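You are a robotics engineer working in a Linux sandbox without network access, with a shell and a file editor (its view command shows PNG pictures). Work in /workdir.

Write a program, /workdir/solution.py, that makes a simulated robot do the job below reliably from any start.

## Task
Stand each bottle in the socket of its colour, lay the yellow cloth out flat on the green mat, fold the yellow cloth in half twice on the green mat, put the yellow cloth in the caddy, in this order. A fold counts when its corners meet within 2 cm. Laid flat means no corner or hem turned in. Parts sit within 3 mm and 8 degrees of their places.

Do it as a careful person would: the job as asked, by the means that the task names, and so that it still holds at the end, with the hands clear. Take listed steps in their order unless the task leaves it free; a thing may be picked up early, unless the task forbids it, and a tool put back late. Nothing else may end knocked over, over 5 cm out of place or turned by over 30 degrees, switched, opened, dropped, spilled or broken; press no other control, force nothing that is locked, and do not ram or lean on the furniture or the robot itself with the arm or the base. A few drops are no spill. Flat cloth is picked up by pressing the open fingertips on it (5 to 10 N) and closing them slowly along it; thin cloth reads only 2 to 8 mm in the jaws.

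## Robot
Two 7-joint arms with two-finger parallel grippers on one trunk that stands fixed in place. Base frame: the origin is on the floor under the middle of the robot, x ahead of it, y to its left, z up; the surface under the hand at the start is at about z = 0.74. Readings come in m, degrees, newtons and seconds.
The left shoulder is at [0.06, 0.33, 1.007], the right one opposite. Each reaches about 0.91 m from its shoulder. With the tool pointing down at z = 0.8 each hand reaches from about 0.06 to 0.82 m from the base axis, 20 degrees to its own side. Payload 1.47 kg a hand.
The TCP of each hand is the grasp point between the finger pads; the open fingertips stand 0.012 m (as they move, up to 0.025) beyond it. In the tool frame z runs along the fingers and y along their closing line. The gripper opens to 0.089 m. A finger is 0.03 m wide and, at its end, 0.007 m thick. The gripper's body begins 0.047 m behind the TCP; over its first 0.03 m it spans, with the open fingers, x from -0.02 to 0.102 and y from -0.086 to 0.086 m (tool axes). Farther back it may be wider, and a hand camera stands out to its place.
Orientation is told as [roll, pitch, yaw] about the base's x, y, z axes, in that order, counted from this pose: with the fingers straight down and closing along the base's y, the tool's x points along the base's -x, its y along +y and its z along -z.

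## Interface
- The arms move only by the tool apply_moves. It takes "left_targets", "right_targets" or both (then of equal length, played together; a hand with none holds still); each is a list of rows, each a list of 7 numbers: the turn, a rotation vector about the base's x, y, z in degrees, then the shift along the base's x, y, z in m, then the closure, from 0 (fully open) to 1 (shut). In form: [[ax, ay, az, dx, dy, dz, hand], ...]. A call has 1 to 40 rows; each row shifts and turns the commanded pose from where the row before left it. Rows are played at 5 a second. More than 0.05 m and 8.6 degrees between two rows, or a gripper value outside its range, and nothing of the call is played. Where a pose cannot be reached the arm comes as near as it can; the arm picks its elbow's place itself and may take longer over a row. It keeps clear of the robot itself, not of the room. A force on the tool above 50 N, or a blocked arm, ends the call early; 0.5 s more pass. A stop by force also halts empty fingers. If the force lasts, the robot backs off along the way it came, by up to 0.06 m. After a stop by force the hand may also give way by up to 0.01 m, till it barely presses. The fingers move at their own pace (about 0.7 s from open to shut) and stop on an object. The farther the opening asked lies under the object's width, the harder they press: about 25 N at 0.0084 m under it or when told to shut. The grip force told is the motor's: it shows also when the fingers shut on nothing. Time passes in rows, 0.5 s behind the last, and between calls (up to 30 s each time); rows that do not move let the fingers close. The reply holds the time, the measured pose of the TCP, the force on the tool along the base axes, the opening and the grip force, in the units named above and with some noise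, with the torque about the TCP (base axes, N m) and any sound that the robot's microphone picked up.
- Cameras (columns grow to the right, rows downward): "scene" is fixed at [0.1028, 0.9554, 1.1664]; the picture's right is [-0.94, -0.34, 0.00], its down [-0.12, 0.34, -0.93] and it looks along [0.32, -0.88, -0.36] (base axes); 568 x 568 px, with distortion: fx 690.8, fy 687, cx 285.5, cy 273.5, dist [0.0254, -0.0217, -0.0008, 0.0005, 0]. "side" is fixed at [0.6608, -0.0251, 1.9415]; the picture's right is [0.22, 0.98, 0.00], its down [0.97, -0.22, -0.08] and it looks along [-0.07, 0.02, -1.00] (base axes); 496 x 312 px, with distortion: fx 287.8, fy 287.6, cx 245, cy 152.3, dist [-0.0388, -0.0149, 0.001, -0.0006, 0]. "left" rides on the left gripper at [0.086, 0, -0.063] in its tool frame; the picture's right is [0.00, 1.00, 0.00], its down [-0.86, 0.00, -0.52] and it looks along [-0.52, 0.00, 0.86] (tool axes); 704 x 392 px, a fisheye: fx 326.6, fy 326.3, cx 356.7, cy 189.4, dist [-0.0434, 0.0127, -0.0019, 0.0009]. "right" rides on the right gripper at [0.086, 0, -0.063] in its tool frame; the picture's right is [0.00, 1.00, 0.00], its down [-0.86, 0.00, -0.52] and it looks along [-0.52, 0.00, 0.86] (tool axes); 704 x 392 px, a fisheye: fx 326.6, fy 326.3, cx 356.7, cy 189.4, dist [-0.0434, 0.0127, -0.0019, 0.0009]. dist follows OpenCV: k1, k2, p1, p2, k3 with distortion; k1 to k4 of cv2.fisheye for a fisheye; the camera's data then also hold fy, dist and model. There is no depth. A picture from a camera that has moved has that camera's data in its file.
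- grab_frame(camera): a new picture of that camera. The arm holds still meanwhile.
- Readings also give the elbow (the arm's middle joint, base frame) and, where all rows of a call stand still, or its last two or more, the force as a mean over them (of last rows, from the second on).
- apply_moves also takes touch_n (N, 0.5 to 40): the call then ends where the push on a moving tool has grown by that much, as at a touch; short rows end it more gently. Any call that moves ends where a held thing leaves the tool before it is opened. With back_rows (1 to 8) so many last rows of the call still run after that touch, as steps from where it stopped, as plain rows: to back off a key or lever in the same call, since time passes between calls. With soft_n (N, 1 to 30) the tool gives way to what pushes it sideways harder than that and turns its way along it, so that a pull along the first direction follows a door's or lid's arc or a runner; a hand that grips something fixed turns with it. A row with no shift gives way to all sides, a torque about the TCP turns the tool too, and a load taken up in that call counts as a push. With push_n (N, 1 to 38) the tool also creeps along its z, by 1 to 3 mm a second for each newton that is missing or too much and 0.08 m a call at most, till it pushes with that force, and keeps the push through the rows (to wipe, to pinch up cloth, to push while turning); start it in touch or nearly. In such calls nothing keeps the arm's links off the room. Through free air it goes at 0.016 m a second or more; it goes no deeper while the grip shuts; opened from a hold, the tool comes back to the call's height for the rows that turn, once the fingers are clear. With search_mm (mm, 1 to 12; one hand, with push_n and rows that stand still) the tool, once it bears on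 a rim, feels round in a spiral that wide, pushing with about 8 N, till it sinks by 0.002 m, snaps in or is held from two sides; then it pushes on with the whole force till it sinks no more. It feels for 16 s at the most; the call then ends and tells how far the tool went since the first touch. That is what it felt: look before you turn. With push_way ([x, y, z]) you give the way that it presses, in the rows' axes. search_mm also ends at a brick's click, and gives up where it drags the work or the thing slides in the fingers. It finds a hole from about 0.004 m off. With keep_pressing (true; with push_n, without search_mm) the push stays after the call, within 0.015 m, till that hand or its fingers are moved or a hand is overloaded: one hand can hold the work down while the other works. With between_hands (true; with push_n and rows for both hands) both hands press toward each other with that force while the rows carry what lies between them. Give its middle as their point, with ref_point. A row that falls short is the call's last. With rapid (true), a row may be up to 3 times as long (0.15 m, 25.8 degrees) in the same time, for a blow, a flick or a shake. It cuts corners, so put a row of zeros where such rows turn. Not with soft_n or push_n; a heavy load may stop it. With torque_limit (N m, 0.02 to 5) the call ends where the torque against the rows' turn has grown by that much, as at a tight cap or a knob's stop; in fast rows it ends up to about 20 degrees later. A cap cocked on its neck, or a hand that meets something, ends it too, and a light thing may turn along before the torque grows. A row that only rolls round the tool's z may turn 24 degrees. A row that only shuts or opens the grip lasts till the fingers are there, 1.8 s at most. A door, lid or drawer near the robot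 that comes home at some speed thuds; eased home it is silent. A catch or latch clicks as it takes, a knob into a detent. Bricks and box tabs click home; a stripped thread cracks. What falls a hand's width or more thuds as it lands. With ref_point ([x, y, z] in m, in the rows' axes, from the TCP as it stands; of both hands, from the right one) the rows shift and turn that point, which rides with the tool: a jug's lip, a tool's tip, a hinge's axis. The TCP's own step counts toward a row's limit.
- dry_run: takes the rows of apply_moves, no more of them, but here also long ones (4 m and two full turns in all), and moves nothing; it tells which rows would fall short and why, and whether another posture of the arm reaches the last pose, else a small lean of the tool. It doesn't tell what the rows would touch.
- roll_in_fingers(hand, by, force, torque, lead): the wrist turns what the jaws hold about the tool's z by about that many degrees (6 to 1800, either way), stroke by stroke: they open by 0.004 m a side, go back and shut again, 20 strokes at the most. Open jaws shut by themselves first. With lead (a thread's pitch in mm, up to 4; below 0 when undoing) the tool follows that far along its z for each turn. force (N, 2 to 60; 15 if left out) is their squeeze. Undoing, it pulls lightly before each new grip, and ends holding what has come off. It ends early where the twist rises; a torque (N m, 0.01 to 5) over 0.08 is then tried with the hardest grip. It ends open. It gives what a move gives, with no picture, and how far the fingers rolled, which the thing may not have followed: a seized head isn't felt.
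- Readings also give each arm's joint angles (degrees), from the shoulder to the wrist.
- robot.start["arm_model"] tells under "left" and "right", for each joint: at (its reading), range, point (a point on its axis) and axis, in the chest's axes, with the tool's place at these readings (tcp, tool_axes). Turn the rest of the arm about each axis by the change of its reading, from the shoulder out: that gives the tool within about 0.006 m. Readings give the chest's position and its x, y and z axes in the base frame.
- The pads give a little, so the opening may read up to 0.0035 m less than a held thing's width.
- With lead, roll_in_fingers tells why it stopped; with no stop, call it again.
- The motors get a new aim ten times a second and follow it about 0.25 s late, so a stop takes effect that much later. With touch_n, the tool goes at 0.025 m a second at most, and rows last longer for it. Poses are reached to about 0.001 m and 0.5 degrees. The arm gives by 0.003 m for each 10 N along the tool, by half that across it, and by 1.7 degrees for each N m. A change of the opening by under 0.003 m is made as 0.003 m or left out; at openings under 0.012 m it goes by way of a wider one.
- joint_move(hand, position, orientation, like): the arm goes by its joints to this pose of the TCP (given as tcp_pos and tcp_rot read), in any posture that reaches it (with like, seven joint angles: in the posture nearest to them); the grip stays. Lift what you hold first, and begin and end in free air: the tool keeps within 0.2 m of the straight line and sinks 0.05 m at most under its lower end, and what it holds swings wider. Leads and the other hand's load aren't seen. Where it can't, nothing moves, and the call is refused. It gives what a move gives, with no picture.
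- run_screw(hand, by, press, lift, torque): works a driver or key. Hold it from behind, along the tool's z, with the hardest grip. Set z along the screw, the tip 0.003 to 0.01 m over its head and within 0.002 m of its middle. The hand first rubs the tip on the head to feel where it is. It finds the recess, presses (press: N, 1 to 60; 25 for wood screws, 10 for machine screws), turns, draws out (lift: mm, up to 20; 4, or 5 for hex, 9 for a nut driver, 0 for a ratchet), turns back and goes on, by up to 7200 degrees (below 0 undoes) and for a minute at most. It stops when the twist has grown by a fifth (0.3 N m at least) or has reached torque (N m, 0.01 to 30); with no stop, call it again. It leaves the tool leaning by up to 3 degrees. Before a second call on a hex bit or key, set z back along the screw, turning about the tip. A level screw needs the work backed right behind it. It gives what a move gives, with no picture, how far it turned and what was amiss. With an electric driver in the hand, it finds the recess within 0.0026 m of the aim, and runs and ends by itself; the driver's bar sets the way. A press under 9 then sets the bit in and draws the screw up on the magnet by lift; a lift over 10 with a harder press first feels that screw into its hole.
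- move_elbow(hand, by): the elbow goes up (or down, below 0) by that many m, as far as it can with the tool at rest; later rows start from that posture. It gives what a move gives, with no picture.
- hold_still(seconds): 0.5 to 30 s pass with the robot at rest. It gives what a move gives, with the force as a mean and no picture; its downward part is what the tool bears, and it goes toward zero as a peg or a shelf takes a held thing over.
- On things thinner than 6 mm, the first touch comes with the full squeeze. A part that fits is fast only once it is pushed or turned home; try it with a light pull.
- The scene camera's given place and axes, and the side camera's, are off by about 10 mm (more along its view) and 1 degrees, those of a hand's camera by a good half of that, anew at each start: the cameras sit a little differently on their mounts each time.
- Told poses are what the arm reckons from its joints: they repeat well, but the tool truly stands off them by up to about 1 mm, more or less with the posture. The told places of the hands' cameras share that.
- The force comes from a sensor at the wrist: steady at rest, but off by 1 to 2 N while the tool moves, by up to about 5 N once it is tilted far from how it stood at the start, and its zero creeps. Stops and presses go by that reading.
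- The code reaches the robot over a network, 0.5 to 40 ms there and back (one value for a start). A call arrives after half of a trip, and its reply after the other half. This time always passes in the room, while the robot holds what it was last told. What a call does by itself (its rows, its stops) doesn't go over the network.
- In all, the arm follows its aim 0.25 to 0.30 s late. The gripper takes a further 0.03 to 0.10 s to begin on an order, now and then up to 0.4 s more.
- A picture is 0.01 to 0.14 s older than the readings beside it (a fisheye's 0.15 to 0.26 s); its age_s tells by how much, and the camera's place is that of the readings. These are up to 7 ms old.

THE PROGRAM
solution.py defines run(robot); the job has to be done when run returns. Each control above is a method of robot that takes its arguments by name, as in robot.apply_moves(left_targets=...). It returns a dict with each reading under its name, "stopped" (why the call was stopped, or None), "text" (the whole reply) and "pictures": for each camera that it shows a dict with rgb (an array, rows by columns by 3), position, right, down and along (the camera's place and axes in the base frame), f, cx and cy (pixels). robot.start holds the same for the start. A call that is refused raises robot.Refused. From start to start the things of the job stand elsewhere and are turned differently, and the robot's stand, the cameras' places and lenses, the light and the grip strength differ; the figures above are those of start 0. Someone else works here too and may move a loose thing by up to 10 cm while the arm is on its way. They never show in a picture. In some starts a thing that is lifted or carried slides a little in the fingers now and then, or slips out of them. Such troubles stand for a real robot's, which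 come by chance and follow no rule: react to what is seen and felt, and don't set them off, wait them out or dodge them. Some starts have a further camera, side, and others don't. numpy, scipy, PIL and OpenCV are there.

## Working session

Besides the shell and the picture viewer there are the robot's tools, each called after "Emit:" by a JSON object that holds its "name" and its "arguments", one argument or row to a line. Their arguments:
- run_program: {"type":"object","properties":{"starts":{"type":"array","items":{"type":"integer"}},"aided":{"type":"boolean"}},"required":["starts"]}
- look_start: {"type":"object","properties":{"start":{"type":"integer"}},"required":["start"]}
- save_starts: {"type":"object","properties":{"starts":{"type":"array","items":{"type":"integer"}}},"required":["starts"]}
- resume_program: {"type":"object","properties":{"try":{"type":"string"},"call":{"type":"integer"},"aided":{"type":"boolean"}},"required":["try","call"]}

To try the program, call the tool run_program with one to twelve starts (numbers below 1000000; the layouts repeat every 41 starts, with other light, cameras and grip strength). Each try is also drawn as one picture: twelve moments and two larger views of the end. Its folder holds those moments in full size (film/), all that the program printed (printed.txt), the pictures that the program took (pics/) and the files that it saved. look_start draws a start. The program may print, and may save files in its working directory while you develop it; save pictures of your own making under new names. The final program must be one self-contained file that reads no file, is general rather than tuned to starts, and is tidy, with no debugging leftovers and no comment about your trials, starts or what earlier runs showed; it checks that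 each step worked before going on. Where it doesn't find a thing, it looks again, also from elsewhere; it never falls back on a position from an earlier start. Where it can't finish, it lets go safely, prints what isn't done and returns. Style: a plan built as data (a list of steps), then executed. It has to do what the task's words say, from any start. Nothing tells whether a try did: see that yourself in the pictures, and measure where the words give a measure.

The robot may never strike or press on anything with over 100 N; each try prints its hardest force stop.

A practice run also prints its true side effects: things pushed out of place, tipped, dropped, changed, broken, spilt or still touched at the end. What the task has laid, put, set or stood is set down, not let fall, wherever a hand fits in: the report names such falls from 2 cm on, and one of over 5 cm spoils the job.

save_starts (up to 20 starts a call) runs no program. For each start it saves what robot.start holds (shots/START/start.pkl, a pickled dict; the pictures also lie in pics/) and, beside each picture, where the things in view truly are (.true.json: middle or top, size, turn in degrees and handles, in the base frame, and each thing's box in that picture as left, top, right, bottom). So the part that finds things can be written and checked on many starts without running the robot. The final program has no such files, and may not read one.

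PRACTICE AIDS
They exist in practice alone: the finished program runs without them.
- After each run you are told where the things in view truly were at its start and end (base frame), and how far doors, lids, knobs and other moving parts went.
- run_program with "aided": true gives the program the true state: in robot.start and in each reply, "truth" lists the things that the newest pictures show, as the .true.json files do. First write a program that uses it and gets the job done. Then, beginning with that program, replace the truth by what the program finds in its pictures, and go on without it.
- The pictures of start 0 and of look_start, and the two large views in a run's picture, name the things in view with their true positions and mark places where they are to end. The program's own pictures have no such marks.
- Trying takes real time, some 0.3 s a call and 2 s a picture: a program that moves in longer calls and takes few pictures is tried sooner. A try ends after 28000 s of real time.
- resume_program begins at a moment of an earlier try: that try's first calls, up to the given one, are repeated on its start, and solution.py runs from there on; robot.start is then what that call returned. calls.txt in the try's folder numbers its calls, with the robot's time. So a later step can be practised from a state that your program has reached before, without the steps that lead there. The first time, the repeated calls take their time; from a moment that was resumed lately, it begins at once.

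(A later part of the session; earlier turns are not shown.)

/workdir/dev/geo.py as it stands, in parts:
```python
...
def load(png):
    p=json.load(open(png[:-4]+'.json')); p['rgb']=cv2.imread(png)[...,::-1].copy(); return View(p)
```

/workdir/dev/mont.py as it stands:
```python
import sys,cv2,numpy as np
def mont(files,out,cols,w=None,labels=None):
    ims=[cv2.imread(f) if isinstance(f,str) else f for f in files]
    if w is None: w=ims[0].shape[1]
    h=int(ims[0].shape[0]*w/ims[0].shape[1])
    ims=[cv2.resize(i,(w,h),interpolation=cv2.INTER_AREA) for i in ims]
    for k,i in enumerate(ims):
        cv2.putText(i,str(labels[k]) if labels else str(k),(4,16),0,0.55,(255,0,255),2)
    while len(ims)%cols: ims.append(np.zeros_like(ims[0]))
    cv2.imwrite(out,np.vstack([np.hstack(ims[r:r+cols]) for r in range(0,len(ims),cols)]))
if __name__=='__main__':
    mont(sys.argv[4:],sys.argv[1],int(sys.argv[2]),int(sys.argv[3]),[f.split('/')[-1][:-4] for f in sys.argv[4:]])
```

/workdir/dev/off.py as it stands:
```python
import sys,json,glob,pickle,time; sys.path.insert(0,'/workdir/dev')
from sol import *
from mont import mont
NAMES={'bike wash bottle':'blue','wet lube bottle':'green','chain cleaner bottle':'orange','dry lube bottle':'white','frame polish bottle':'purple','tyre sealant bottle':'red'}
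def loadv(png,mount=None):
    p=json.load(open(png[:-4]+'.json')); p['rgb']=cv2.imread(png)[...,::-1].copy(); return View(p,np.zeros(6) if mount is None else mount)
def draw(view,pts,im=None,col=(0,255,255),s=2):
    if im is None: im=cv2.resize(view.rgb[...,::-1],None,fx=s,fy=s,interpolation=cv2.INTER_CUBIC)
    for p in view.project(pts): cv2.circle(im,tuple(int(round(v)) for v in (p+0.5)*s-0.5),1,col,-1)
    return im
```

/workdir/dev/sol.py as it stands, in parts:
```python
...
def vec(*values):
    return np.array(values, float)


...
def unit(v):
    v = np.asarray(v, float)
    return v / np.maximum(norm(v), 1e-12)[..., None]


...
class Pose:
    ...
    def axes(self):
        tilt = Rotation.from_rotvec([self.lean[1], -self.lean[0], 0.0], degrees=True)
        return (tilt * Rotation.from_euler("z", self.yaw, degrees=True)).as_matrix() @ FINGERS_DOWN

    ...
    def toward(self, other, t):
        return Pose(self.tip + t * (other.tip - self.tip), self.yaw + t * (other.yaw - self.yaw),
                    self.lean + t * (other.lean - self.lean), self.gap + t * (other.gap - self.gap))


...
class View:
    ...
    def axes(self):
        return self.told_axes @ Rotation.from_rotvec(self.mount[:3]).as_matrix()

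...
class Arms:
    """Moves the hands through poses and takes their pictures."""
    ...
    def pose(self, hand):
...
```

Emit:
{"name": "run_program", "arguments": {
  "starts": [1,8,12,19,20,18],
  "aided": true
}}

```text
start 1: the program ran to its end; ended at 33 s after 17 calls; force stops 0; side effects: none; picture: runs/031_start1/film.png
truly, at the start (base frame, m): bike wash bottle middle [0.368, -0.117, 0.803], turned -110.0 degrees; wet lube bottle middle [0.36, -0.039, 0.799], turned -97.0 degrees; chain cleaner bottle middle [0.37, 0.035, 0.798], turned -84.0 degrees; dry lube bottle middle [0.472, 0.037, 0.799], turned -70.0 degrees; frame polish bottle middle [0.465, -0.035, 0.794], turned -70.0 degrees; tyre sealant bottle middle [0.474, -0.115, 0.801], turned -70.0 degrees; yellow cloth middle [0.503, 0.299, 0.76], its own corners [[0.525, 0.154, 0.741], [0.514, 0.3, 0.741], [0.388, 0.401, 0.741], [0.598, 0.312, 0.741]], 30% lying open; green mat top [0.56, 0.125, 0.74], turned -90.0 degrees; caddy top [0.425, -0.041, 0.744], turned -90.0 degrees; folded red jersey middle [0.455, -0.375, 0.771], turned -89.0 degrees; care caddy middle [0.46, -0.075, 0.755], turned -90.0 degrees; folded red jersey middle [0.465, -0.37, 0.75], turned -91.0 degrees
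truly, at the end (base frame, m): bike wash bottle middle [0.368, -0.117, 0.803], turned -110.0 degrees; wet lube bottle middle [0.36, -0.039, 0.799], turned -97.0 degrees; chain cleaner bottle middle [0.37, 0.035, 0.798], turned -84.0 degrees; dry lube bottle middle [0.472, 0.037, 0.799], turned -70.0 degrees; frame polish bottle middle [0.465, -0.035, 0.794], turned -70.0 degrees; tyre sealant bottle middle [0.474, -0.115, 0.801], turned -70.0 degrees; yellow cloth middle [0.503, 0.299, 0.76], its own corners [[0.525, 0.154, 0.741], [0.514, 0.3, 0.741], [0.388, 0.401, 0.741], [0.598, 0.312, 0.741]], 30% lying open; green mat top [0.56, 0.125, 0.74], turned -90.0 degrees; caddy top [0.425, -0.041, 0.744], turned -90.0 degrees; care caddy middle [0.46, -0.075, 0.755], turned -90.0 degrees; folded red jersey middle [0.455, -0.375, 0.771], turned -89.0 degrees; folded red jersey middle [0.465, -0.37, 0.75], turned -91.0 degrees
   . n27 t6.0 r6 l[0.5062, 0.25, 1.0202] y180 l[22.0, -0.0] F[0.2, 0.0, -0.1] g88.9 r[0.5061, -0.1489, 1.0205] y-180 l[22.0, 0.0] F[-0.3, 0.4, 0.3] g88.9 
caddy [ 0.429 -0.044  0.   ] 4.35434627532959
   . n7 t8.5 r2 l[0.3592, 0.4602, 0.9799] y180 l[0.0, 0.0] F[0.1, 0.2, 0.0] g88.9 
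   . n12 t11.5 r2 r[0.4627, -0.1257, 0.9401] y-250 l[8.0, -21.0] F[-0.3, 0.2, 0.2] g88.9 
   . n15 t15.1 r2 r[0.4499, -0.09, 0.9389] y-160 l[21.0, 7.0] F[-0.8, 0.2, 0.0] g88.9 
   . n15 t18.8 r2 r[0.4756, -0.1034, 0.9404] y-70 l[-8.0, 21.0] F[-0.2, 0.4, 0.0] g88.9 
   . n15 t22.4 r3 r[0.3997, -0.2395, 0.9797] y-180 l[0.0, 0.0] F[-0.3, 0.1, 0.0] g88.9 
   . n15 t25.9 r3 l[0.4621, -0.0426, 0.9395] y250 l[8.0, 20.0] F[-0.2, 0.1, -0.3] g88.9 
   . n15 t29.5 r2 l[0.4509, -0.0768, 0.9406] y160 l[21.0, -7.0] F[-0.2, -0.1, 0.1] g88.9 
   . n15 t33.1 r3 l[0.4756, -0.066, 0.9401] y70 l[-8.0, -21.0] F[0.0, -0.1, -0.2] g88.9 
caddy [ 0.42430294 -0.03977124  0.42995817] 2489 {'left': array([-0.00318532, -0.00689967, -0.00816075, -0.00041394,  0.00048604,
        0.00317433]), 'right': array([-0.00496235, -0.00168761,  0.0059532 , -0.00747204,  0.00310993,
       -0.00861695])}
{'red': array([ 0.475, -0.115]), 'purple': array([ 0.4653, -0.0327]), 'blue': array([ 0.3675, -0.1167]), 'orange': array([0.3694, 0.0365]), 'green': array([ 0.3589, -0.038 ]), 'white': array([0.4721, 0.0399])}
real 49.81526255607605 173.61331820487976

start 8: the program crashed; ended at 22 s after 11 calls; force stops 0; side effects: none; picture: runs/031_start8/film.png
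truly, at the start (base frame, m): bike wash bottle middle [0.695, 0.085, 0.803], turned 70.0 degrees; wet lube bottle middle [0.703, 0.007, 0.799], turned 82.0 degrees; chain cleaner bottle middle [0.692, -0.067, 0.798], turned 95.0 degrees; dry lube bottle middle [0.59, -0.068, 0.799], turned 109.0 degrees; frame polish bottle middle [0.598, 0.004, 0.794], turned 109.0 degrees; tyre sealant bottle middle [0.589, 0.084, 0.801], turned 109.0 degrees; yellow cloth middle [0.545, 0.326, 0.759], its own corners [[0.574, 0.204, 0.741], [0.572, 0.33, 0.741], [0.437, 0.42, 0.741], [0.65, 0.355, 0.741]], 31% lying open; green mat top [0.61, 0.125, 0.74], turned -90.0 degrees; caddy top [0.638, 0.01, 0.744], turned 89.0 degrees; folded red jersey middle [0.505, -0.374, 0.771], turned -89.0 degrees; folded red jersey middle [0.515, -0.37, 0.75], turned -91.0 degrees; care caddy middle [0.603, 0.044, 0.755], turned 89.0 degrees
truly, at the end (base frame, m): bike wash bottle middle [0.695, 0.085, 0.803], turned 70.0 degrees; wet lube bottle middle [0.703, 0.007, 0.799], turned 82.0 degrees; chain cleaner bottle middle [0.692, -0.067, 0.798], turned 95.0 degrees; dry lube bottle middle [0.59, -0.068, 0.799], turned 109.0 degrees; frame polish bottle middle [0.598, 0.004, 0.794], turned 109.0 degrees; tyre sealant bottle middle [0.589, 0.084, 0.801], turned 109.0 degrees; yellow cloth middle [0.545, 0.326, 0.759], its own corners [[0.574, 0.204, 0.741], [0.572, 0.33, 0.741], [0.437, 0.42, 0.741], [0.65, 0.355, 0.741]], 31% lying open; green mat top [0.61, 0.125, 0.74], turned -90.0 degrees; caddy top [0.638, 0.01, 0.744], turned 89.0 degrees; care caddy middle [0.603, 0.044, 0.755], turned 89.0 degrees; folded red jersey middle [0.505, -0.374, 0.771], turned -89.0 degrees; new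 bearing middle [0.638, 0.613, 0.762], turned -90.0 degrees; folded red jersey middle [0.515, -0.37, 0.75], turned -91.0 degrees
   . n27 t6.0 r5 l[0.506, 0.2512, 1.02] y180 l[22.0, -0.0] F[-0.1, -0.1, -0.2] g88.9 r[0.5062, -0.151, 1.0196] y-180 l[22.0, 0.0] F[-0.2, -0.2, -0.2] g88.9 
caddy [6.36e-01 1.30e-02 1.80e+02] 4.660179138183594
   . n7 t8.6 r2 l[0.3603, 0.4591, 0.9797] y180 l[0.0, -0.0] F[-0.3, -0.6, -0.1] g88.9 
   . n12 t11.6 r2 r[0.5889, 0.0116, 0.9402] y-250 l[7.0, -21.0] F[-0.2, -0.1, 0.3] g88.9 
   . n15 t15.3 r4 r[0.5778, 0.0464, 0.9403] y-160 l[21.0, 7.0] F[-0.2, -0.3, -0.1] g88.9 
   . n15 t18.9 r3 r[0.6025, 0.0342, 0.9401] y-70 l[-8.0, 21.0] F[-0.1, 0.1, -0.1] g88.9 
   . n15 t21.5 r2 r[0.5444, -0.0289, 0.9521] y-101 l[-5.0, 15.0] F[-0.1, 0.1, 0.2] g88.9  the right forearm leant on something, up to 28 N stopped in row 6 (right hand): the arm was blocked (forearm on something outside); the commanded pos
Traceback (most recent call last):
  File "solution.py", line 597, in run
    job=Job(robot); survey(job); print('real',_time.time()-_T0, _T0%1000)
                    ~~~~~~^^^^^
  File "solution.py", line 553, in survey
    job.rest(other)
    ~~~~~~~~^^^^^^^
  File "solution.py", line 535, in rest
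    self.arms.go({hand: self.rest_pose(hand)})
    ~~~~~~~~~~~~^^^^^^^^^^^^^^^^^^^^^^^^^^^^^^
  File "solution.py", line 281, in go
    self.play({h: r + [[0] * 6 + [r[-1][6]]] * rest for h, r in rows.items()}, **options)
    ~~~~~~~~~^^^^^^^^^^^^^^^^^^^^^^^^^^^^^^^^^^^^^^^^^^^^^^^^^^^^^^^^^^^^^^^^^^^^^^^^^^^^
  File "solution.py", line 569, in _log_play
    _play(self, rows, **options)
    ~~~~~^^^^^^^^^^^^^^^^^^^^^^^
  File "solution.py", line 261, in play
    raise Trouble(self.reply["stopped"])
<run_path>.Trouble: stopped in row 6 (right hand): the arm was blocked (forearm on something outside); the commanded pose is now the measured one

start 12: the program ran to its end; ended at 33 s after 17 calls; force stops 0; side effects: none; picture: runs/031_start12/film.png
truly, at the start (base frame, m): bike wash bottle middle [0.487, -0.087, 0.803], turned -17.0 degrees; wet lube bottle middle [0.409, -0.099, 0.799], turned -4.0 degrees; chain cleaner bottle middle [0.335, -0.092, 0.798], turned 9.0 degrees; dry lube bottle middle [0.328, 0.009, 0.799], turned 23.0 degrees; frame polish bottle middle [0.4, 0.006, 0.794], turned 23.0 degrees; tyre sealant bottle middle [0.479, 0.019, 0.801], turned 23.0 degrees; yellow cloth middle [0.495, 0.326, 0.759], its own corners [[0.512, 0.181, 0.741], [0.522, 0.33, 0.741], [0.385, 0.42, 0.741], [0.606, 0.359, 0.741]], 32% lying open; green mat top [0.56, 0.125, 0.74], turned -90.0 degrees; caddy top [0.408, -0.034, 0.744], turned 3.0 degrees; care caddy middle [0.44, 0.003, 0.755], turned 3.0 degrees; folded red jersey middle [0.455, -0.375, 0.771], turned -89.0 degrees; folded red jersey middle [0.465, -0.37, 0.75], turned -91.0 degrees
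truly, at the end (base frame, m): bike wash bottle middle [0.487, -0.087, 0.803], turned -17.0 degrees; wet lube bottle middle [0.409, -0.099, 0.799], turned -4.0 degrees; chain cleaner bottle middle [0.335, -0.092, 0.798], turned 9.0 degrees; dry lube bottle middle [0.328, 0.009, 0.799], turned 23.0 degrees; frame polish bottle middle [0.4, 0.006, 0.794], turned 23.0 degrees; tyre sealant bottle middle [0.479, 0.019, 0.801], turned 23.0 degrees; yellow cloth middle [0.495, 0.326, 0.759], its own corners [[0.512, 0.181, 0.741], [0.522, 0.33, 0.741], [0.385, 0.42, 0.741], [0.606, 0.359, 0.741]], 32% lying open; green mat top [0.56, 0.125, 0.74], turned -90.0 degrees; caddy top [0.408, -0.034, 0.744], turned 3.0 degrees; care caddy middle [0.44, 0.003, 0.755], turned 3.0 degrees; folded red jersey middle [0.455, -0.375, 0.771], turned -89.0 degrees; folded red jersey middle [0.465, -0.37, 0.75], turned -91.0 degrees
   . n27 t6.1 r7 l[0.5066, 0.2499, 1.0202] y180 l[22.0, 0.0] F[0.0, -0.1, -0.2] g88.7 r[0.5061, -0.1511, 1.0201] y-180 l[22.0, 0.0] F[0.7, 0.0, 1.0] g88.7 
caddy [ 4.11e-01 -2.60e-02  9.30e+01] 4.460906028747559
   . n7 t8.7 r2 l[0.3594, 0.4599, 0.9795] y180 l[0.0, -0.0] F[0.3, -0.3, 0.0] g88.7 
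   . n12 t11.7 r2 r[0.4423, -0.0255, 0.94] y-250 l[8.0, -21.0] F[-0.7, 0.5, 1.5] g88.7 
   . n15 t15.4 r3 r[0.43, 0.0092, 0.9401] y-160 l[21.0, 7.0] F[0.7, -0.5, 0.8] g88.7 
   . n15 t19.0 r3 r[0.4561, -0.003, 0.9403] y-70 l[-8.0, 21.0] F[0.6, -0.5, -0.5] g88.7 
   . n15 t22.7 r2 r[0.3994, -0.2394, 0.9791] y-180 l[-0.0, 1.0] F[0.1, 0.0, 0.2] g88.7 
   . n13 t25.9 r2 l[0.442, 0.0576, 0.9402] y250 l[8.0, 21.0] F[-0.1, 0.1, -0.3] g88.7 
   . n15 t29.6 r3 l[0.4309, 0.0233, 0.9402] y160 l[21.0, -7.0] F[0.0, 0.0, 0.1] g88.7 
   . n15 t33.2 r2 l[0.4551, 0.0343, 0.9395] y70 l[-8.0, -21.0] F[-0.2, 0.0, -0.3] g88.7 
caddy [ 4.08308186e-01 -3.53935634e-02  9.32696803e+01] 1898 {'left': array([-0.00681764, -0.00411193,  0.00033711,  0.01077399, -0.0007686 ,
        0.00108698]), 'right': array([ 0.00287926,  0.01110408, -0.00039787, -0.00225718,  0.00179575,
       -0.01199637])}
{'red': array([0.48  , 0.0194]), 'purple': array([0.3993, 0.0057]), 'blue': array([ 0.4879, -0.0892]), 'orange': array([ 0.3342, -0.0939]), 'green': array([ 0.409 , -0.1009]), 'white': array([0.3259, 0.0085])}
real 53.47682166099548 174.16779255867004

start 19: the program crashed; ended at 30 s after 14 calls; force stops 0; side effects: none; picture: runs/031_start19/film.png
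truly, at the start (base frame, m): bike wash bottle middle [0.318, -0.217, 0.803], turned -110.0 degrees; wet lube bottle middle [0.31, -0.139, 0.799], turned -97.0 degrees; chain cleaner bottle middle [0.32, -0.065, 0.798], turned -84.0 degrees; dry lube bottle middle [0.422, -0.063, 0.799], turned -70.0 degrees; frame polish bottle middle [0.415, -0.135, 0.794], turned -70.0 degrees; tyre sealant bottle middle [0.424, -0.215, 0.801], turned -70.0 degrees; yellow cloth middle [0.449, 0.246, 0.758], its own corners [[0.466, 0.093, 0.743], [0.447, 0.229, 0.741], [0.354, 0.35, 0.741], [0.551, 0.264, 0.741]], 31% lying open; green mat top [0.51, 0.025, 0.74], turned -90.0 degrees; caddy top [0.375, -0.141, 0.744], turned -90.0 degrees; folded red jersey middle [0.405, -0.475, 0.771], turned -89.0 degrees; folded red jersey middle [0.415, -0.471, 0.75], turned -91.0 degrees; care caddy middle [0.41, -0.175, 0.755], turned -90.0 degrees; red junior jersey middle [0.723, 0.249, 0.772], its own corners (two of the hem, then the upper outer ends) [[0.644, 0.245, 0.741], [0.716, 0.253, 0.741], [0.772, 0.151, 0.741], [0.668, 0.326, 0.741]], the middle of its top edge [0.807, 0.227, 0.745], 21% lying open
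truly, at the end (base frame, m): bike wash bottle middle [0.318, -0.217, 0.803], turned -110.0 degrees; wet lube bottle middle [0.31, -0.139, 0.799], turned -97.0 degrees; chain cleaner bottle middle [0.32, -0.065, 0.798], turned -84.0 degrees; dry lube bottle middle [0.422, -0.063, 0.799], turned -70.0 degrees; frame polish bottle middle [0.415, -0.135, 0.794], turned -70.0 degrees; tyre sealant bottle middle [0.424, -0.215, 0.801], turned -70.0 degrees; yellow cloth middle [0.449, 0.246, 0.758], its own corners [[0.466, 0.093, 0.743], [0.447, 0.229, 0.741], [0.354, 0.35, 0.741], [0.551, 0.264, 0.741]], 31% lying open; green mat top [0.51, 0.025, 0.74], turned -90.0 degrees; caddy top [0.375, -0.141, 0.744], turned -90.0 degrees; care caddy middle [0.41, -0.175, 0.755], turned -90.0 degrees; folded red jersey middle [0.405, -0.475, 0.771], turned -89.0 degrees; folded red jersey middle [0.415, -0.471, 0.75], turned -91.0 degrees
   . n27 t6.0 r5 l[0.5074, 0.2506, 1.0204] y180 l[22.0, -0.0] F[0.3, 0.0, 0.2] g88.8 r[0.507, -0.1504, 1.0201] y-180 l[22.0, 0.0] F[0.3, -0.6, -0.3] g88.8 
caddy [ 0.381 -0.14   0.   ] 3.5727598667144775
   . n7 t8.6 r3 l[0.3602, 0.4599, 0.9792] y180 l[-0.0, 0.0] F[0.0, -0.2, -0.2] g88.8 
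   . n12 t11.6 r2 r[0.4144, -0.2218, 0.9405] y-250 l[8.0, -21.0] F[0.2, -0.1, 0.1] g88.8 
   . n15 t15.2 r2 r[0.4025, -0.1861, 0.9395] y-160 l[21.0, 8.0] F[0.0, -0.2, -0.5] g88.8 
   . n15 t18.8 r3 r[0.4285, -0.1991, 0.9397] y-70 l[-7.0, 20.0] F[0.0, 0.0, 0.0] g88.8 
   . n15 t22.4 r2 r[0.4, -0.2395, 0.9802] y-180 l[0.0, -0.0] F[-0.1, 0.1, -0.3] g88.8 
   . n18 t26.0 r4 l[0.4081, -0.0693, 0.9443] y242 l[7.0, 18.0] F[0.6, -0.5, 0.2] g88.8  left hand out of reach, approached as far as the arm can: row 15 (row 15: the arm would meet the oth
   . n14 t29.9 r3 l[0.4412, -0.1513, 0.9335] y164 l[12.0, -10.0] F[-0.1, -0.6, -0.9] g88.8  stopped in row 14 (left hand): the arm was blocked (hand on the other arm); the commanded pose is no
Traceback (most recent call last):
  File "solution.py", line 597, in run
    job=Job(robot); survey(job); print('real',_time.time()-_T0, _T0%1000)
                    ~~~~~~^^^^^
  File "solution.py", line 555, in survey
    views.append(job.look_from(hand, middle + vec(*shift) * SIDE[hand], 0.2, yaw))
                 ~~~~~~~~~~~~~^^^^^^^^^^^^^^^^^^^^^^^^^^^^^^^^^^^^^^^^^^^^^^^^^^^
  File "solution.py", line 538, in look_from
    self.arms.go({hand: self.arms.viewpoint(hand, xy, height, yaw * SIDE[hand])}, rest=2)
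    ~~~~~~~~~~~~^^^^^^^^^^^^^^^^^^^^^^^^^^^^^^^^^^^^^^^^^^^^^^^^^^^^^^^^^^^^^^^^^^^^^^^^^
  File "solution.py", line 281, in go
    self.play({h: r + [[0] * 6 + [r[-1][6]]] * rest for h, r in rows.items()}, **options)
    ~~~~~~~~~^^^^^^^^^^^^^^^^^^^^^^^^^^^^^^^^^^^^^^^^^^^^^^^^^^^^^^^^^^^^^^^^^^^^^^^^^^^^
  File "solution.py", line 569, in _log_play
    _play(self, rows, **options)
    ~~~~~^^^^^^^^^^^^^^^^^^^^^^^
  File "solution.py", line 261, in play
    raise Trouble(self.reply["stopped"])
<run_path>.Trouble: stopped in row 14 (left hand): the arm was blocked (hand on the other arm); the commanded pose is now the measured one

start 20: the program crashed; ended at 21 s after 11 calls; force stops 0; side effects: none; picture: runs/031_start20/film.png
truly, at the start (base frame, m): bike wash bottle middle [0.538, 0.152, 0.803], turned 164.0 degrees; wet lube bottle middle [0.615, 0.165, 0.799], turned 177.0 degrees; chain cleaner bottle middle [0.69, 0.16, 0.798], turned -170.0 degrees; dry lube bottle middle [0.699, 0.059, 0.799], turned -156.0 degrees; frame polish bottle middle [0.626, 0.061, 0.794], turned -156.0 degrees; tyre sealant bottle middle [0.547, 0.047, 0.801], turned -156.0 degrees; yellow cloth middle [0.544, 0.33, 0.76], its own corners [[0.581, 0.218, 0.741], [0.575, 0.329, 0.741], [0.422, 0.417, 0.741], [0.648, 0.344, 0.741]], 31% lying open; green mat top [0.61, 0.125, 0.74], turned -90.0 degrees; caddy top [0.618, 0.1, 0.744], turned -176.0 degrees; care caddy middle [0.586, 0.063, 0.755], turned -176.0 degrees; folded red jersey middle [0.505, -0.374, 0.771], turned -89.0 degrees; folded red jersey middle [0.515, -0.37, 0.75], turned -91.0 degrees
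truly, at the end (base frame, m): bike wash bottle middle [0.538, 0.152, 0.803], turned 164.0 degrees; wet lube bottle middle [0.615, 0.165, 0.799], turned 177.0 degrees; chain cleaner bottle middle [0.69, 0.16, 0.798], turned -170.0 degrees; dry lube bottle middle [0.699, 0.059, 0.799], turned -156.0 degrees; frame polish bottle middle [0.626, 0.061, 0.794], turned -156.0 degrees; tyre sealant bottle middle [0.547, 0.047, 0.801], turned -156.0 degrees; yellow cloth middle [0.544, 0.33, 0.76], its own corners [[0.581, 0.218, 0.741], [0.575, 0.329, 0.741], [0.422, 0.417, 0.741], [0.648, 0.344, 0.741]], 31% lying open; green mat top [0.61, 0.125, 0.74], turned -90.0 degrees; caddy top [0.618, 0.1, 0.744], turned -176.0 degrees; care caddy middle [0.586, 0.063, 0.755], turned -176.0 degrees; folded red jersey middle [0.505, -0.374, 0.771], turned -89.0 degrees; folded red jersey middle [0.515, -0.37, 0.75], turned -91.0 degrees; new bearing middle [0.638, 0.613, 0.762], turned -90.0 degrees
   . n27 t6.0 r4 l[0.5068, 0.2496, 1.02] y180 l[22.0, 0.0] F[-0.6, 0.6, 0.1] g88.7 r[0.5068, -0.1493, 1.0199] y-180 l[22.0, -0.0] F[0.1, 0.0, 0.0] g88.7 
caddy [6.21e-01 1.03e-01 2.73e+02] 4.764878749847412
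   . n7 t8.5 r2 l[0.3592, 0.4601, 0.9797] y180 l[0.0, -0.0] F[0.2, -0.2, 0.1] g88.7 
   . n12 t11.4 r2 r[0.5757, 0.0191, 0.9396] y-250 l[7.0, -21.0] F[-0.1, -0.3, -0.1] g88.7 
   . n15 t15.0 r2 r[0.5646, 0.0552, 0.9406] y-160 l[21.0, 8.0] F[0.1, 0.2, -0.1] g88.7 
   . n15 t18.6 r3 r[0.5899, 0.0422, 0.9396] y-70 l[-8.0, 21.0] F[0.0, -0.1, 0.0] g88.7 
   . n15 t21.2 r3 r[0.5241, -0.0453, 0.9553] y-106 l[-5.0, 14.0] F[0.0, 0.0, -0.1] g88.7  the right forearm leant on something, up to 58 N stopped in row 7 (right hand): the arm was blocked; the commanded pose is now the measured one
Traceback (most recent call last):
  File "solution.py", line 597, in run
    job=Job(robot); survey(job); print('real',_time.time()-_T0, _T0%1000)
                    ~~~~~~^^^^^
  File "solution.py", line 553, in survey
    job.rest(other)
    ~~~~~~~~^^^^^^^
  File "solution.py", line 535, in rest
    self.arms.go({hand: self.rest_pose(hand)})
    ~~~~~~~~~~~~^^^^^^^^^^^^^^^^^^^^^^^^^^^^^^
  File "solution.py", line 281, in go
    self.play({h: r + [[0] * 6 + [r[-1][6]]] * rest for h, r in rows.items()}, **options)
    ~~~~~~~~~^^^^^^^^^^^^^^^^^^^^^^^^^^^^^^^^^^^^^^^^^^^^^^^^^^^^^^^^^^^^^^^^^^^^^^^^^^^^
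  File "solution.py", line 569, in _log_play
    _play(self, rows, **options)
    ~~~~~^^^^^^^^^^^^^^^^^^^^^^^
  File "solution.py", line 261, in play
    raise Trouble(self.reply["stopped"])
<run_path>.Trouble: stopped in row 7 (right hand): the arm was blocked; the commanded pose is now the measured one

start 18: the program ran to its end; ended at 33 s after 17 calls; force stops 0; side effects: none; picture: runs/031_start18/film.png
truly, at the start (base frame, m): bike wash bottle middle [0.355, -0.002, 0.803], turned -101.0 degrees; wet lube bottle middle [0.335, 0.074, 0.799], turned -88.0 degrees; chain cleaner bottle middle [0.333, 0.149, 0.798], turned -75.0 degrees; dry lube bottle middle [0.433, 0.167, 0.799], turned -61.0 degrees; frame polish bottle middle [0.438, 0.094, 0.794], turned -61.0 degrees; tyre sealant bottle middle [0.459, 0.017, 0.801], turned -61.0 degrees; yellow cloth middle [0.5, 0.326, 0.763], its own corners [[0.537, 0.241, 0.741], [0.495, 0.328, 0.741], [0.435, 0.35, 0.745], [0.556, 0.325, 0.745]], 21% lying open; green mat top [0.56, 0.125, 0.74], turned -90.0 degrees; caddy top [0.399, 0.082, 0.744], turned -81.0 degrees; folded red jersey middle [0.455, -0.375, 0.771], turned -89.0 degrees; folded red jersey middle [0.465, -0.37, 0.75], turned -91.0 degrees; red junior jersey middle [0.773, 0.35, 0.772], its own corners (two of the hem, then the upper outer ends) [[0.694, 0.345, 0.741], [0.766, 0.354, 0.741], [0.822, 0.251, 0.741], [0.718, 0.426, 0.741]], the middle of its top edge [0.857, 0.327, 0.745], 21% lying open; care caddy middle [0.439, 0.054, 0.755], turned -81.0 degrees; scrap tin middle [0.675, 0.575, 0.754], turned -90.0 degrees; pedal leaflet middle [0.974, 0.015, 0.873], turned -90.0 degrees; new bearing middle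 [0.588, 0.613, 0.762], turned -90.0 degrees
truly, at the end (base frame, m): bike wash bottle middle [0.355, -0.002, 0.803], turned -101.0 degrees; wet lube bottle middle [0.335, 0.074, 0.799], turned -88.0 degrees; chain cleaner bottle middle [0.333, 0.149, 0.798], turned -75.0 degrees; dry lube bottle middle [0.433, 0.167, 0.799], turned -61.0 degrees; frame polish bottle middle [0.438, 0.094, 0.794], turned -61.0 degrees; tyre sealant bottle middle [0.459, 0.017, 0.801], turned -61.0 degrees; yellow cloth middle [0.5, 0.326, 0.763], its own corners [[0.537, 0.241, 0.741], [0.495, 0.328, 0.741], [0.435, 0.35, 0.745], [0.556, 0.325, 0.745]], 21% lying open; green mat top [0.56, 0.125, 0.74], turned -90.0 degrees; caddy top [0.399, 0.082, 0.744], turned -81.0 degrees; care caddy middle [0.439, 0.054, 0.755], turned -81.0 degrees; folded red jersey middle [0.455, -0.375, 0.771], turned -89.0 degrees; folded red jersey middle [0.465, -0.37, 0.75], turned -91.0 degrees
   . n27 t6.0 r6 l[0.5067, 0.2498, 1.0193] y180 l[22.0, 0.0] F[0.0, 0.1, -0.3] g88.8 r[0.5064, -0.1513, 1.0202] y-180 l[22.0, -0.0] F[0.0, -0.2, -0.2] g88.8 
caddy [0.399 0.082 9.   ] 4.66172981262207
   . n7 t8.6 r2 l[0.3599, 0.46, 0.9805] y180 l[-0.0, -0.0] F[0.0, 0.1, -0.2] g88.8 
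   . n12 t11.5 r2 r[0.4381, 0.0069, 0.9398] y-250 l[8.0, -21.0] F[-0.3, -0.3, -0.2] g88.8 
   . n15 t15.1 r4 r[0.4262, 0.0421, 0.94] y-160 l[21.0, 7.0] F[-0.2, -0.1, 0.1] g88.8 
   . n15 t18.8 r3 r[0.4514, 0.0301, 0.9398] y-70 l[-8.0, 21.0] F[-0.2, 0.1, 0.2] g88.8 
   . n15 t22.4 r3 r[0.4001, -0.2398, 0.9801] y-180 l[0.0, 0.0] F[-0.3, 0.1, 0.0] g88.8 
   . n12 t25.3 r2 l[0.4373, 0.0901, 0.9396] y250 l[7.0, 21.0] F[0.0, 0.1, -0.1] g88.8 
   . n15 t29.0 r3 l[0.4268, 0.0565, 0.9401] y160 l[21.0, -8.0] F[0.2, 0.3, -0.1] g88.8 
   . n15 t32.6 r2 l[0.4507, 0.0673, 0.9402] y70 l[-8.0, -20.0] F[0.1, 0.1, -0.1] g88.8 
caddy [0.39748294 0.0828675  9.26704189] 2481 {'left': array([-0.0071744 , -0.00529251, -0.00943563, -0.00611454, -0.00170739,
       -0.00237847]), 'right': array([ 0.00393794,  0.01927178, -0.00894138,  0.0020282 ,  0.00131881,
       -0.01892314])}
{'red': array([0.4592, 0.0167]), 'purple': array([0.4371, 0.0962]), 'blue': array([ 0.3533, -0.0016]), 'orange': array([0.331 , 0.1497]), 'green': array([0.3327, 0.0748]), 'white': array([0.4326, 0.169 ])}
real 50.441834449768066 176.4373652935028
```

View /workdir/runs/031_start20/film.png

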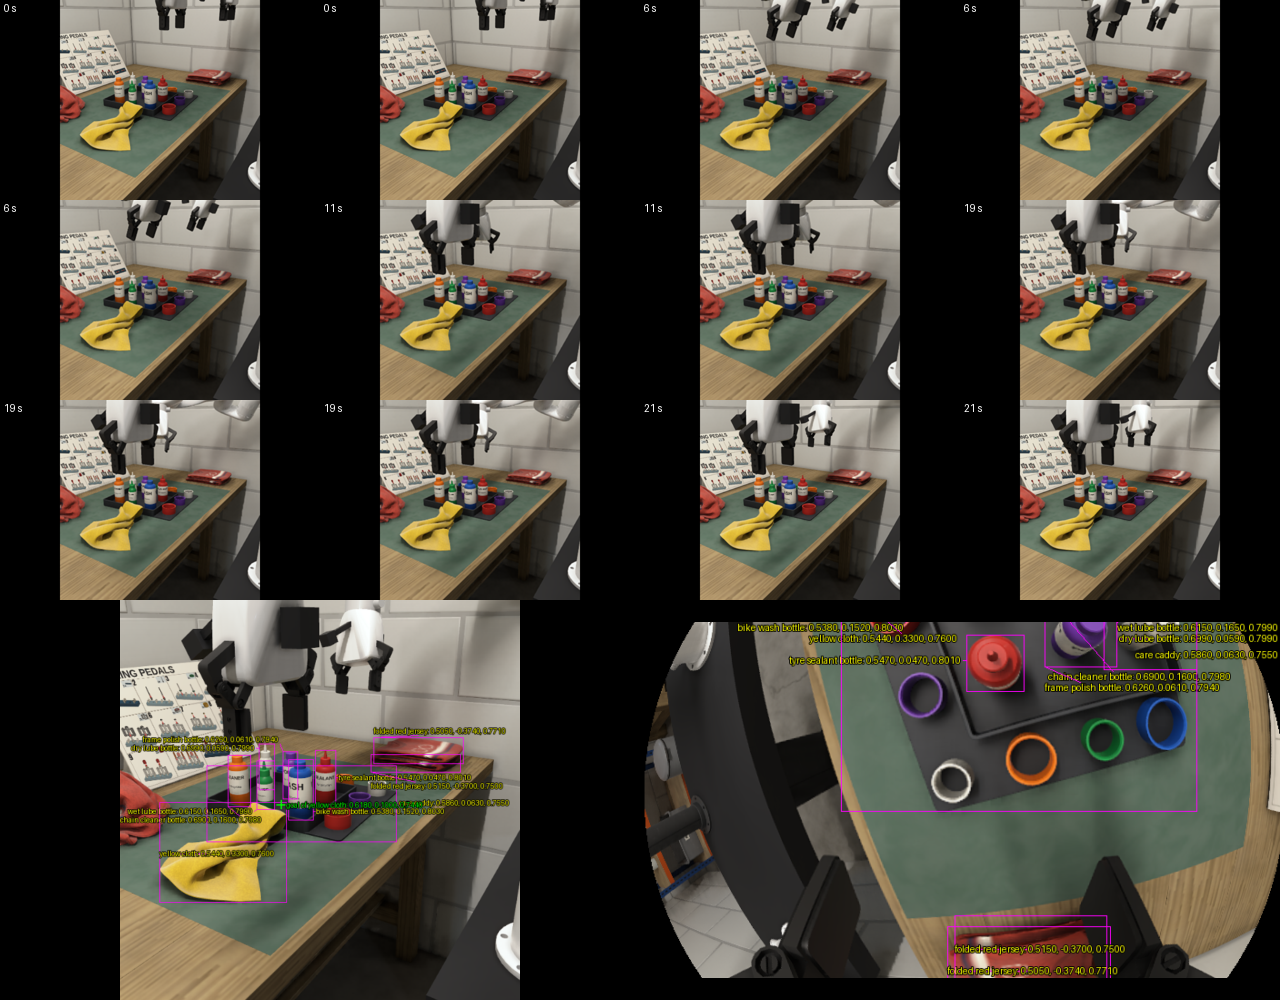

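```bash
cd /workdir; python3 - <<'E'
import pickle,glob
for s in (20,8,1):
  for f in sorted(glob.glob('runs/031_start%d/v*.pkl'%s)):
    d=pickle.load(open(f,'rb')); st=d['state']; h=d['hand']
    print(s,h,st[h+'_tcp_pos'],st[h+'_joint angles'],st[h+'_elbow'])
d=pickle.load(open('shots/1/start.pkl','rb'))
for k,v in d['arm_model']['right'].items(): print(k,v)
E
tail -3 runs/031_start20/calls.txt; ls runs/031_start20/film
```

```text
20 left [0.4975, 0.2495, 1.0432] [35.4, -23.9, -20.3, 133.3, -18.5, 49.3, 24.9] [0.011, 0.3879, 1.2948]
20 right [0.4974, -0.1493, 1.0431] [-0.5, -17.5, 24.0, 127.9, -2.2, 47.9, 25.3] [0.0181, -0.3079, 1.3009]
20 right [0.5727, 0.0279, 0.9628] [27.7, 43.4, 27.3, 59.4, -37.0, 93.0, 122.1] [0.2573, -0.1988, 1.188]
20 right [0.5558, 0.0519, 0.9638] [-5.8, 25.1, 52.5, 102.0, -38.7, 46.5, 43.6] [0.217, -0.3039, 1.259]
20 right [0.5931, 0.0334, 0.9628] [-14.8, 56.0, 73.0, 74.1, -33.4, 74.0, -60.8] [0.316, -0.346, 1.1579]
8 left [0.4966, 0.2512, 1.0432] [11.6, -22.8, 0.3, 134.2, -5.9, 47.0, 15.4] [-0.004, 0.343, 1.2971]
8 right [0.497, -0.1511, 1.0428] [-23.2, -22.7, 43.5, 127.6, 10.6, 49.0, 15.1] [0.0032, -0.2661, 1.2921]
8 right [0.5857, 0.0205, 0.9633] [20.2, 48.8, 43.4, 56.0, -49.4, 98.1, 124.8] [0.2779, -0.211, 1.1709]
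8 right [0.5689, 0.0432, 0.9635] [-18.4, 38.9, 72.0, 99.1, -57.0, 56.7, 51.1] [0.2619, -0.3441, 1.225]
8 right [0.6058, 0.0254, 0.9632] [-15.4, 65.9, 84.7, 69.3, -46.9, 81.7, -57.1] [0.334, -0.3511, 1.1218]
1 left [0.4969, 0.2501, 1.0434] [7.8, -22.6, 3.8, 134.0, -3.7, 47.2, 13.5] [-0.0041, 0.3349, 1.298]
1 right [0.4967, -0.1489, 1.0437] [-11.4, -19.4, 33.7, 127.7, 3.1, 48.2, 21.0] [0.011, -0.2901, 1.2981]
1 right [0.4594, -0.117, 0.9633] [-26.5, 3.9, 65.9, 116.3, -25.7, 71.5, 120.0] [0.1189, -0.3059, 1.298]
1 right [0.441, -0.093, 0.9621] [-0.6, -20.2, 33.6, 142.8, 10.2, 33.0, 6.0] [-0.0, -0.3, 1.2972]
1 right [0.4788, -0.1122, 0.9636] [7.1, 1.2, 10.9, 118.1, 24.3, 63.9, -103.7] [0.1159, -0.3129, 1.2991]
1 left [0.4589, -0.0513, 0.9627] [24.5, 29.4, 36.3, 83.4, -33.7, 88.2, 135.2] [0.2112, 0.2271, 1.2421]
1 left [0.442, -0.0737, 0.9638] [-0.2, 7.2, 51.2, 118.3, -26.0, 40.5, 47.4] [0.1289, 0.289, 1.294]
1 left [0.4789, -0.0571, 0.9632] [-24.3, 36.2, 73.4, 102.5, -16.6, 57.3, -59.6] [0.249, 0.36, 1.2349]
at [20.46, -26.64, -4.88, 122.67, -2.1, 83.66, -163.48]
range [[-175.0, 175.0], [-116.0, 118.0], [-175.0, 175.0], [-3.0, 181.0], [-175.0, 175.0], [-95.0, 178.0], [-175.0, 175.0]]
point [[0.06, -0.33, 0.0], [0.06, -0.33, 0.0], [-0.0631, -0.3759, 0.2619], [-0.0177, -0.3638, 0.2853], [0.3178, -0.2686, 0.3259], [0.3178, -0.2686, 0.3259], [0.3911, -0.2469, 0.2292]]
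axis [[0.0, 0.0, 1.0], [-0.3495, 0.9369, 0.0], [-0.4202, -0.1567, 0.8938], [-0.277, 0.9601, 0.0381], [0.9542, 0.2796, -0.1063], [-0.281, 0.9597, 0.0017], [0.0034, 0.0028, -1.0]]
slides [False, False, False, False, False, False, False]
tcp [0.3916, -0.2465, 0.0794]
tool_axes [[-1.0, 0.0036, -0.0034], [0.0036, 1.0, 0.0028], [0.0034, 0.0028, -1.0]]
9 18.6 s apply_moves
10 18.6 s grab_frame
11 21.2 s apply_moves
00_0s.png
01_0s.png
02_6s.png
03_6s.png
04_6s.png
05_11s.png
06_11s.png
07_19s.png
08_19s.png
09_19s.png
10_21s.png
11_21s.png
```

```bash
cd /workdir/dev; cat > kin.py <<'E'
from off import *
am=pickle.load(open('/workdir/shots/1/start.pkl','rb'))['arm_model']
def fk(h,q):
    m=am[h]; R=np.eye(3); t=np.zeros(3); P=[];A=[]
    for i in range(7):
        p=np.array(m['point'][i]); a=unit(m['axis'][i])
        P.append(R@p+t); A.append(R@a)
        r=Rotation.from_rotvec(a*np.radians(q[i]-m['at'][i])).as_matrix()
        t=t+R@(p-r@p); R=R@r
    o=vec(0,0,1.007)
    return R@np.array(m['tcp'])+t+o,R@np.array(m['tool_axes']).T,np.array(P)+o,np.array(A)
def follow(h,q,a,b,n=60,pull=0,q0=None):
    q=np.array(q,float); out=[]
    for k in range(1,n+1):
        g=a.toward(b,k/n)
        for it in range(2):
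            p,R,P,A=fk(h,q); J=np.vstack([np.cross(A,p-P).T,A.T])
            e=np.r_[g.tcp-p,Rotation.from_matrix(g.axes@R.T).as_rotvec()]
            Jp=np.linalg.pinv(J); q+=np.degrees(Jp@e)
        if pull: q+=(np.eye(7)-Jp@J)@(q0-q)*pull/n
        out.append(P[3])
    return q,np.array(out)
if __name__=='__main__':
  for s in (1,20,8):
    prev={}
    for f in sorted(glob.glob('/workdir/runs/031_start%d/v*.pkl'%s)):
        d=pickle.load(open(f,'rb')); st=d['state']; h=d['hand']
        A=Arms.__new__(Arms); A.reply=st; A.asked_gap={h:0.089}; p=A.pose(h); q=st[h+'_joint angles']
        if h in prev and h=='right':
            q1,e=follow(h,prev[h][1],prev[h][0],p); print(s,h,'sim',q1.round(),e[-1].round(3),'real',np.round(q),st[h+'_elbow'])
        prev[h]=(p,q)
E
python3 kin.py; python3 - <<'E'
import pickle
for s in range(0,47,2):
    d=pickle.load(open('/workdir/shots/%d/start.pkl'%s,'rb')); print(s,d['right_tcp_pos'],d['right_joint angles'],d['right_elbow'],d['left_tcp_pos'],d['left_joint angles'][6])
E
```

```text
1 right sim [-24.   4.  63. 116. -25.  71. 120.] [ 0.117 -0.304  1.298] real [-26.   4.  66. 116. -26.  72. 120.] [0.1189, -0.3059, 1.298]
1 right sim [ -1. -20.  34. 143.  11.  33.   6.] [-0.    -0.3    1.297] real [ -1. -20.  34. 143.  10.  33.   6.] [-0.0, -0.3, 1.2972]
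1 right sim [   6.    1.   12.  118.   24.   64. -104.] [ 0.116 -0.313  1.299] real [   7.    1.   11.  118.   24.   64. -104.] [0.1159, -0.3129, 1.2991]
20 right sim [ 28.  43.  28.  59. -37.  93. 122.] [ 0.257 -0.2    1.188] real [ 28.  43.  27.  59. -37.  93. 122.] [0.2573, -0.1988, 1.188]
20 right sim [ -4.  24.  51. 102. -37.  46.  43.] [ 0.214 -0.301  1.26 ] real [ -6.  25.  52. 102. -39.  46.  44.] [0.217, -0.3039, 1.259]
20 right sim [-15.  56.  73.  74. -33.  74. -61.] [ 0.316 -0.345  1.159] real [-15.  56.  73.  74. -33.  74. -61.] [0.316, -0.346, 1.1579]
8 right sim [ 20.  49.  44.  56. -50.  98. 125.] [ 0.278 -0.212  1.171] real [ 20.  49.  43.  56. -49.  98. 125.] [0.2779, -0.211, 1.1709]
8 right sim [-18.  38.  71.  99. -56.  56.  51.] [ 0.259 -0.342  1.228] real [-18.  39.  72.  99. -57.  57.  51.] [0.2619, -0.3441, 1.225]
8 right sim [-15.  67.  86.  69. -48.  82. -57.] [ 0.335 -0.352  1.119] real [-15.  66.  85.  69. -47.  82. -57.] [0.334, -0.3511, 1.1218]
0 [0.4845, -0.2248, 0.9985] [51.3, -9.0, -35.3, 119.6, -5.6, 67.9, -161.5] [0.082, -0.352, 1.3028] [0.4788, 0.1936, 0.9915] -159.7
2 [0.345, -0.1848, 1.0156] [22.0, -31.1, 4.0, 137.4, 2.2, 73.8, -155.2] [-0.0399, -0.3671, 1.2851] [0.4442, 0.1302, 1.0188] -149.8
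4 [0.3984, -0.2357, 1.0594] [19.8, -24.9, -3.4, 125.8, -1.4, 79.1, -163.0] [-0.0099, -0.359, 1.295] [0.4447, 0.1269, 1.0148] -149.2
6 [0.3699, -0.278, 1.0818] [-53.9, -48.1, 39.7, 125.3, 28.5, 94.5, 157.7] [-0.026, -0.1558, 1.2331] [0.4416, 0.1395, 1.0134] -151.5
8 [0.3389, -0.1962, 1.0095] [20.3, -33.4, 4.3, 140.1, 2.5, 73.3, -156.9] [-0.052, -0.367, 1.2798] [0.3672, 0.1361, 1.0772] -141.0
10 [0.4071, -0.2192, 1.0275] [27.6, -22.4, -8.4, 128.7, -3.3, 73.6, -159.3] [0.0071, -0.3662, 1.298] [0.4407, 0.1414, 0.9825] -152.5
12 [0.4141, -0.206, 1.0555] [33.0, -20.8, -11.5, 122.6, -4.1, 77.7, -156.9] [0.019, -0.3689, 1.299] [0.4444, 0.1298, 1.0011] -148.1
14 [0.4475, -0.2913, 0.9782] [-67.3, -37.7, 60.5, 129.3, 33.5, 74.5, 157.1] [0.0411, -0.1659, 1.2549] [0.4769, 0.1295, 0.9873] -154.5
16 [0.4376, -0.3033, 1.0372] [-49.9, -28.9, 43.5, 124.3, 20.0, 78.2, 165.7] [0.018, -0.224, 1.282] [0.3778, 0.1025, 1.0633] -142.4
18 [0.4839, -0.2258, 0.9824] [48.9, -8.3, -33.5, 121.9, -5.0, 65.0, -162.2] [0.0833, -0.3478, 1.303] [0.6211, 0.2299, 0.9839] -149.2
20 [0.3604, -0.1539, 1.084] [33.1, -25.2, -2.2, 122.0, -0.9, 83.2, -148.6] [-0.0032, -0.374, 1.2939] [0.4236, 0.1873, 1.0684] -140.0
22 [0.4077, -0.2191, 1.0459] [28.0, -22.4, -8.6, 125.7, -3.4, 76.5, -159.1] [0.0072, -0.3669, 1.298] [0.5745, 0.2845, 1.0083] -146.9
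24 [0.4131, -0.2083, 1.0661] [28.3, -20.7, -7.7, 121.0, -2.8, 79.5, -158.3] [0.0151, -0.3619, 1.2991] [0.4566, 0.0757, 0.9792] -147.3
26 [0.413, -0.2087, 1.0558] [28.0, -20.8, -7.5, 122.9, -2.7, 77.8, -158.5] [0.0141, -0.3619, 1.299] [0.4348, 0.1602, 0.9928] -152.8
28 [0.3951, -0.2411, 1.0766] [20.2, -25.7, -4.1, 123.6, -1.9, 82.1, -163.1] [-0.0141, -0.3609, 1.2939] [0.4458, 0.1245, 1.0524] -150.4
30 [0.424, -0.3297, 1.0043] [-51.7, -31.4, 42.8, 131.4, 21.7, 73.7, 160.3] [0.0139, -0.2142, 1.2771] [0.3803, 0.094, 1.0738] -140.6
32 [0.4731, -0.327, 1.0295] [58.0, -20.9, -49.7, 119.4, -16.4, 75.1, -165.4] [0.055, -0.413, 1.293] [0.44, 0.1451, 1.0582] -151.5
34 [0.3984, -0.3561, 1.0873] [-62.0, -38.9, 39.5, 121.4, 23.6, 90.4, 150.9] [0.0179, -0.1799, 1.2609] [0.3897, 0.038, 1.0806] -139.2
36 [0.3993, -0.2341, 1.084] [20.2, -24.4, -3.5, 121.3, -1.5, 83.1, -162.8] [-0.0069, -0.3579, 1.2963] [0.3693, 0.1291, 1.0816] -138.4
38 [0.4072, -0.2203, 1.0817] [20.3, -22.1, -2.2, 119.9, -0.9, 82.2, -161.6] [0.003, -0.353, 1.298] [0.4522, 0.0987, 1.0163] -149.7
40 [0.4125, -0.2105, 1.0854] [29.1, -20.8, -8.4, 117.9, -3.0, 82.7, -158.4] [0.0147, -0.3639, 1.299] [0.4526, 0.0976, 1.0387] -149.5
42 [0.4097, -0.2147, 1.0617] [28.4, -21.7, -8.4, 122.6, -3.1, 79.1, -158.8] [0.0108, -0.3651, 1.298] [0.4466, 0.1218, 1.021] -150.3
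44 [0.5008, -0.3541, 0.9837] [-94.2, -40.6, 73.7, 118.1, 39.6, 78.6, 145.5] [0.1231, -0.1551, 1.239] [0.4565, 0.0749, 1.0164] -147.3
46 [0.4099, -0.215, 1.0556] [28.2, -21.8, -8.2, 123.7, -3.1, 77.9, -158.8] [0.0099, -0.365, 1.298] [0.3695, 0.1304, 1.0862] -138.6
```

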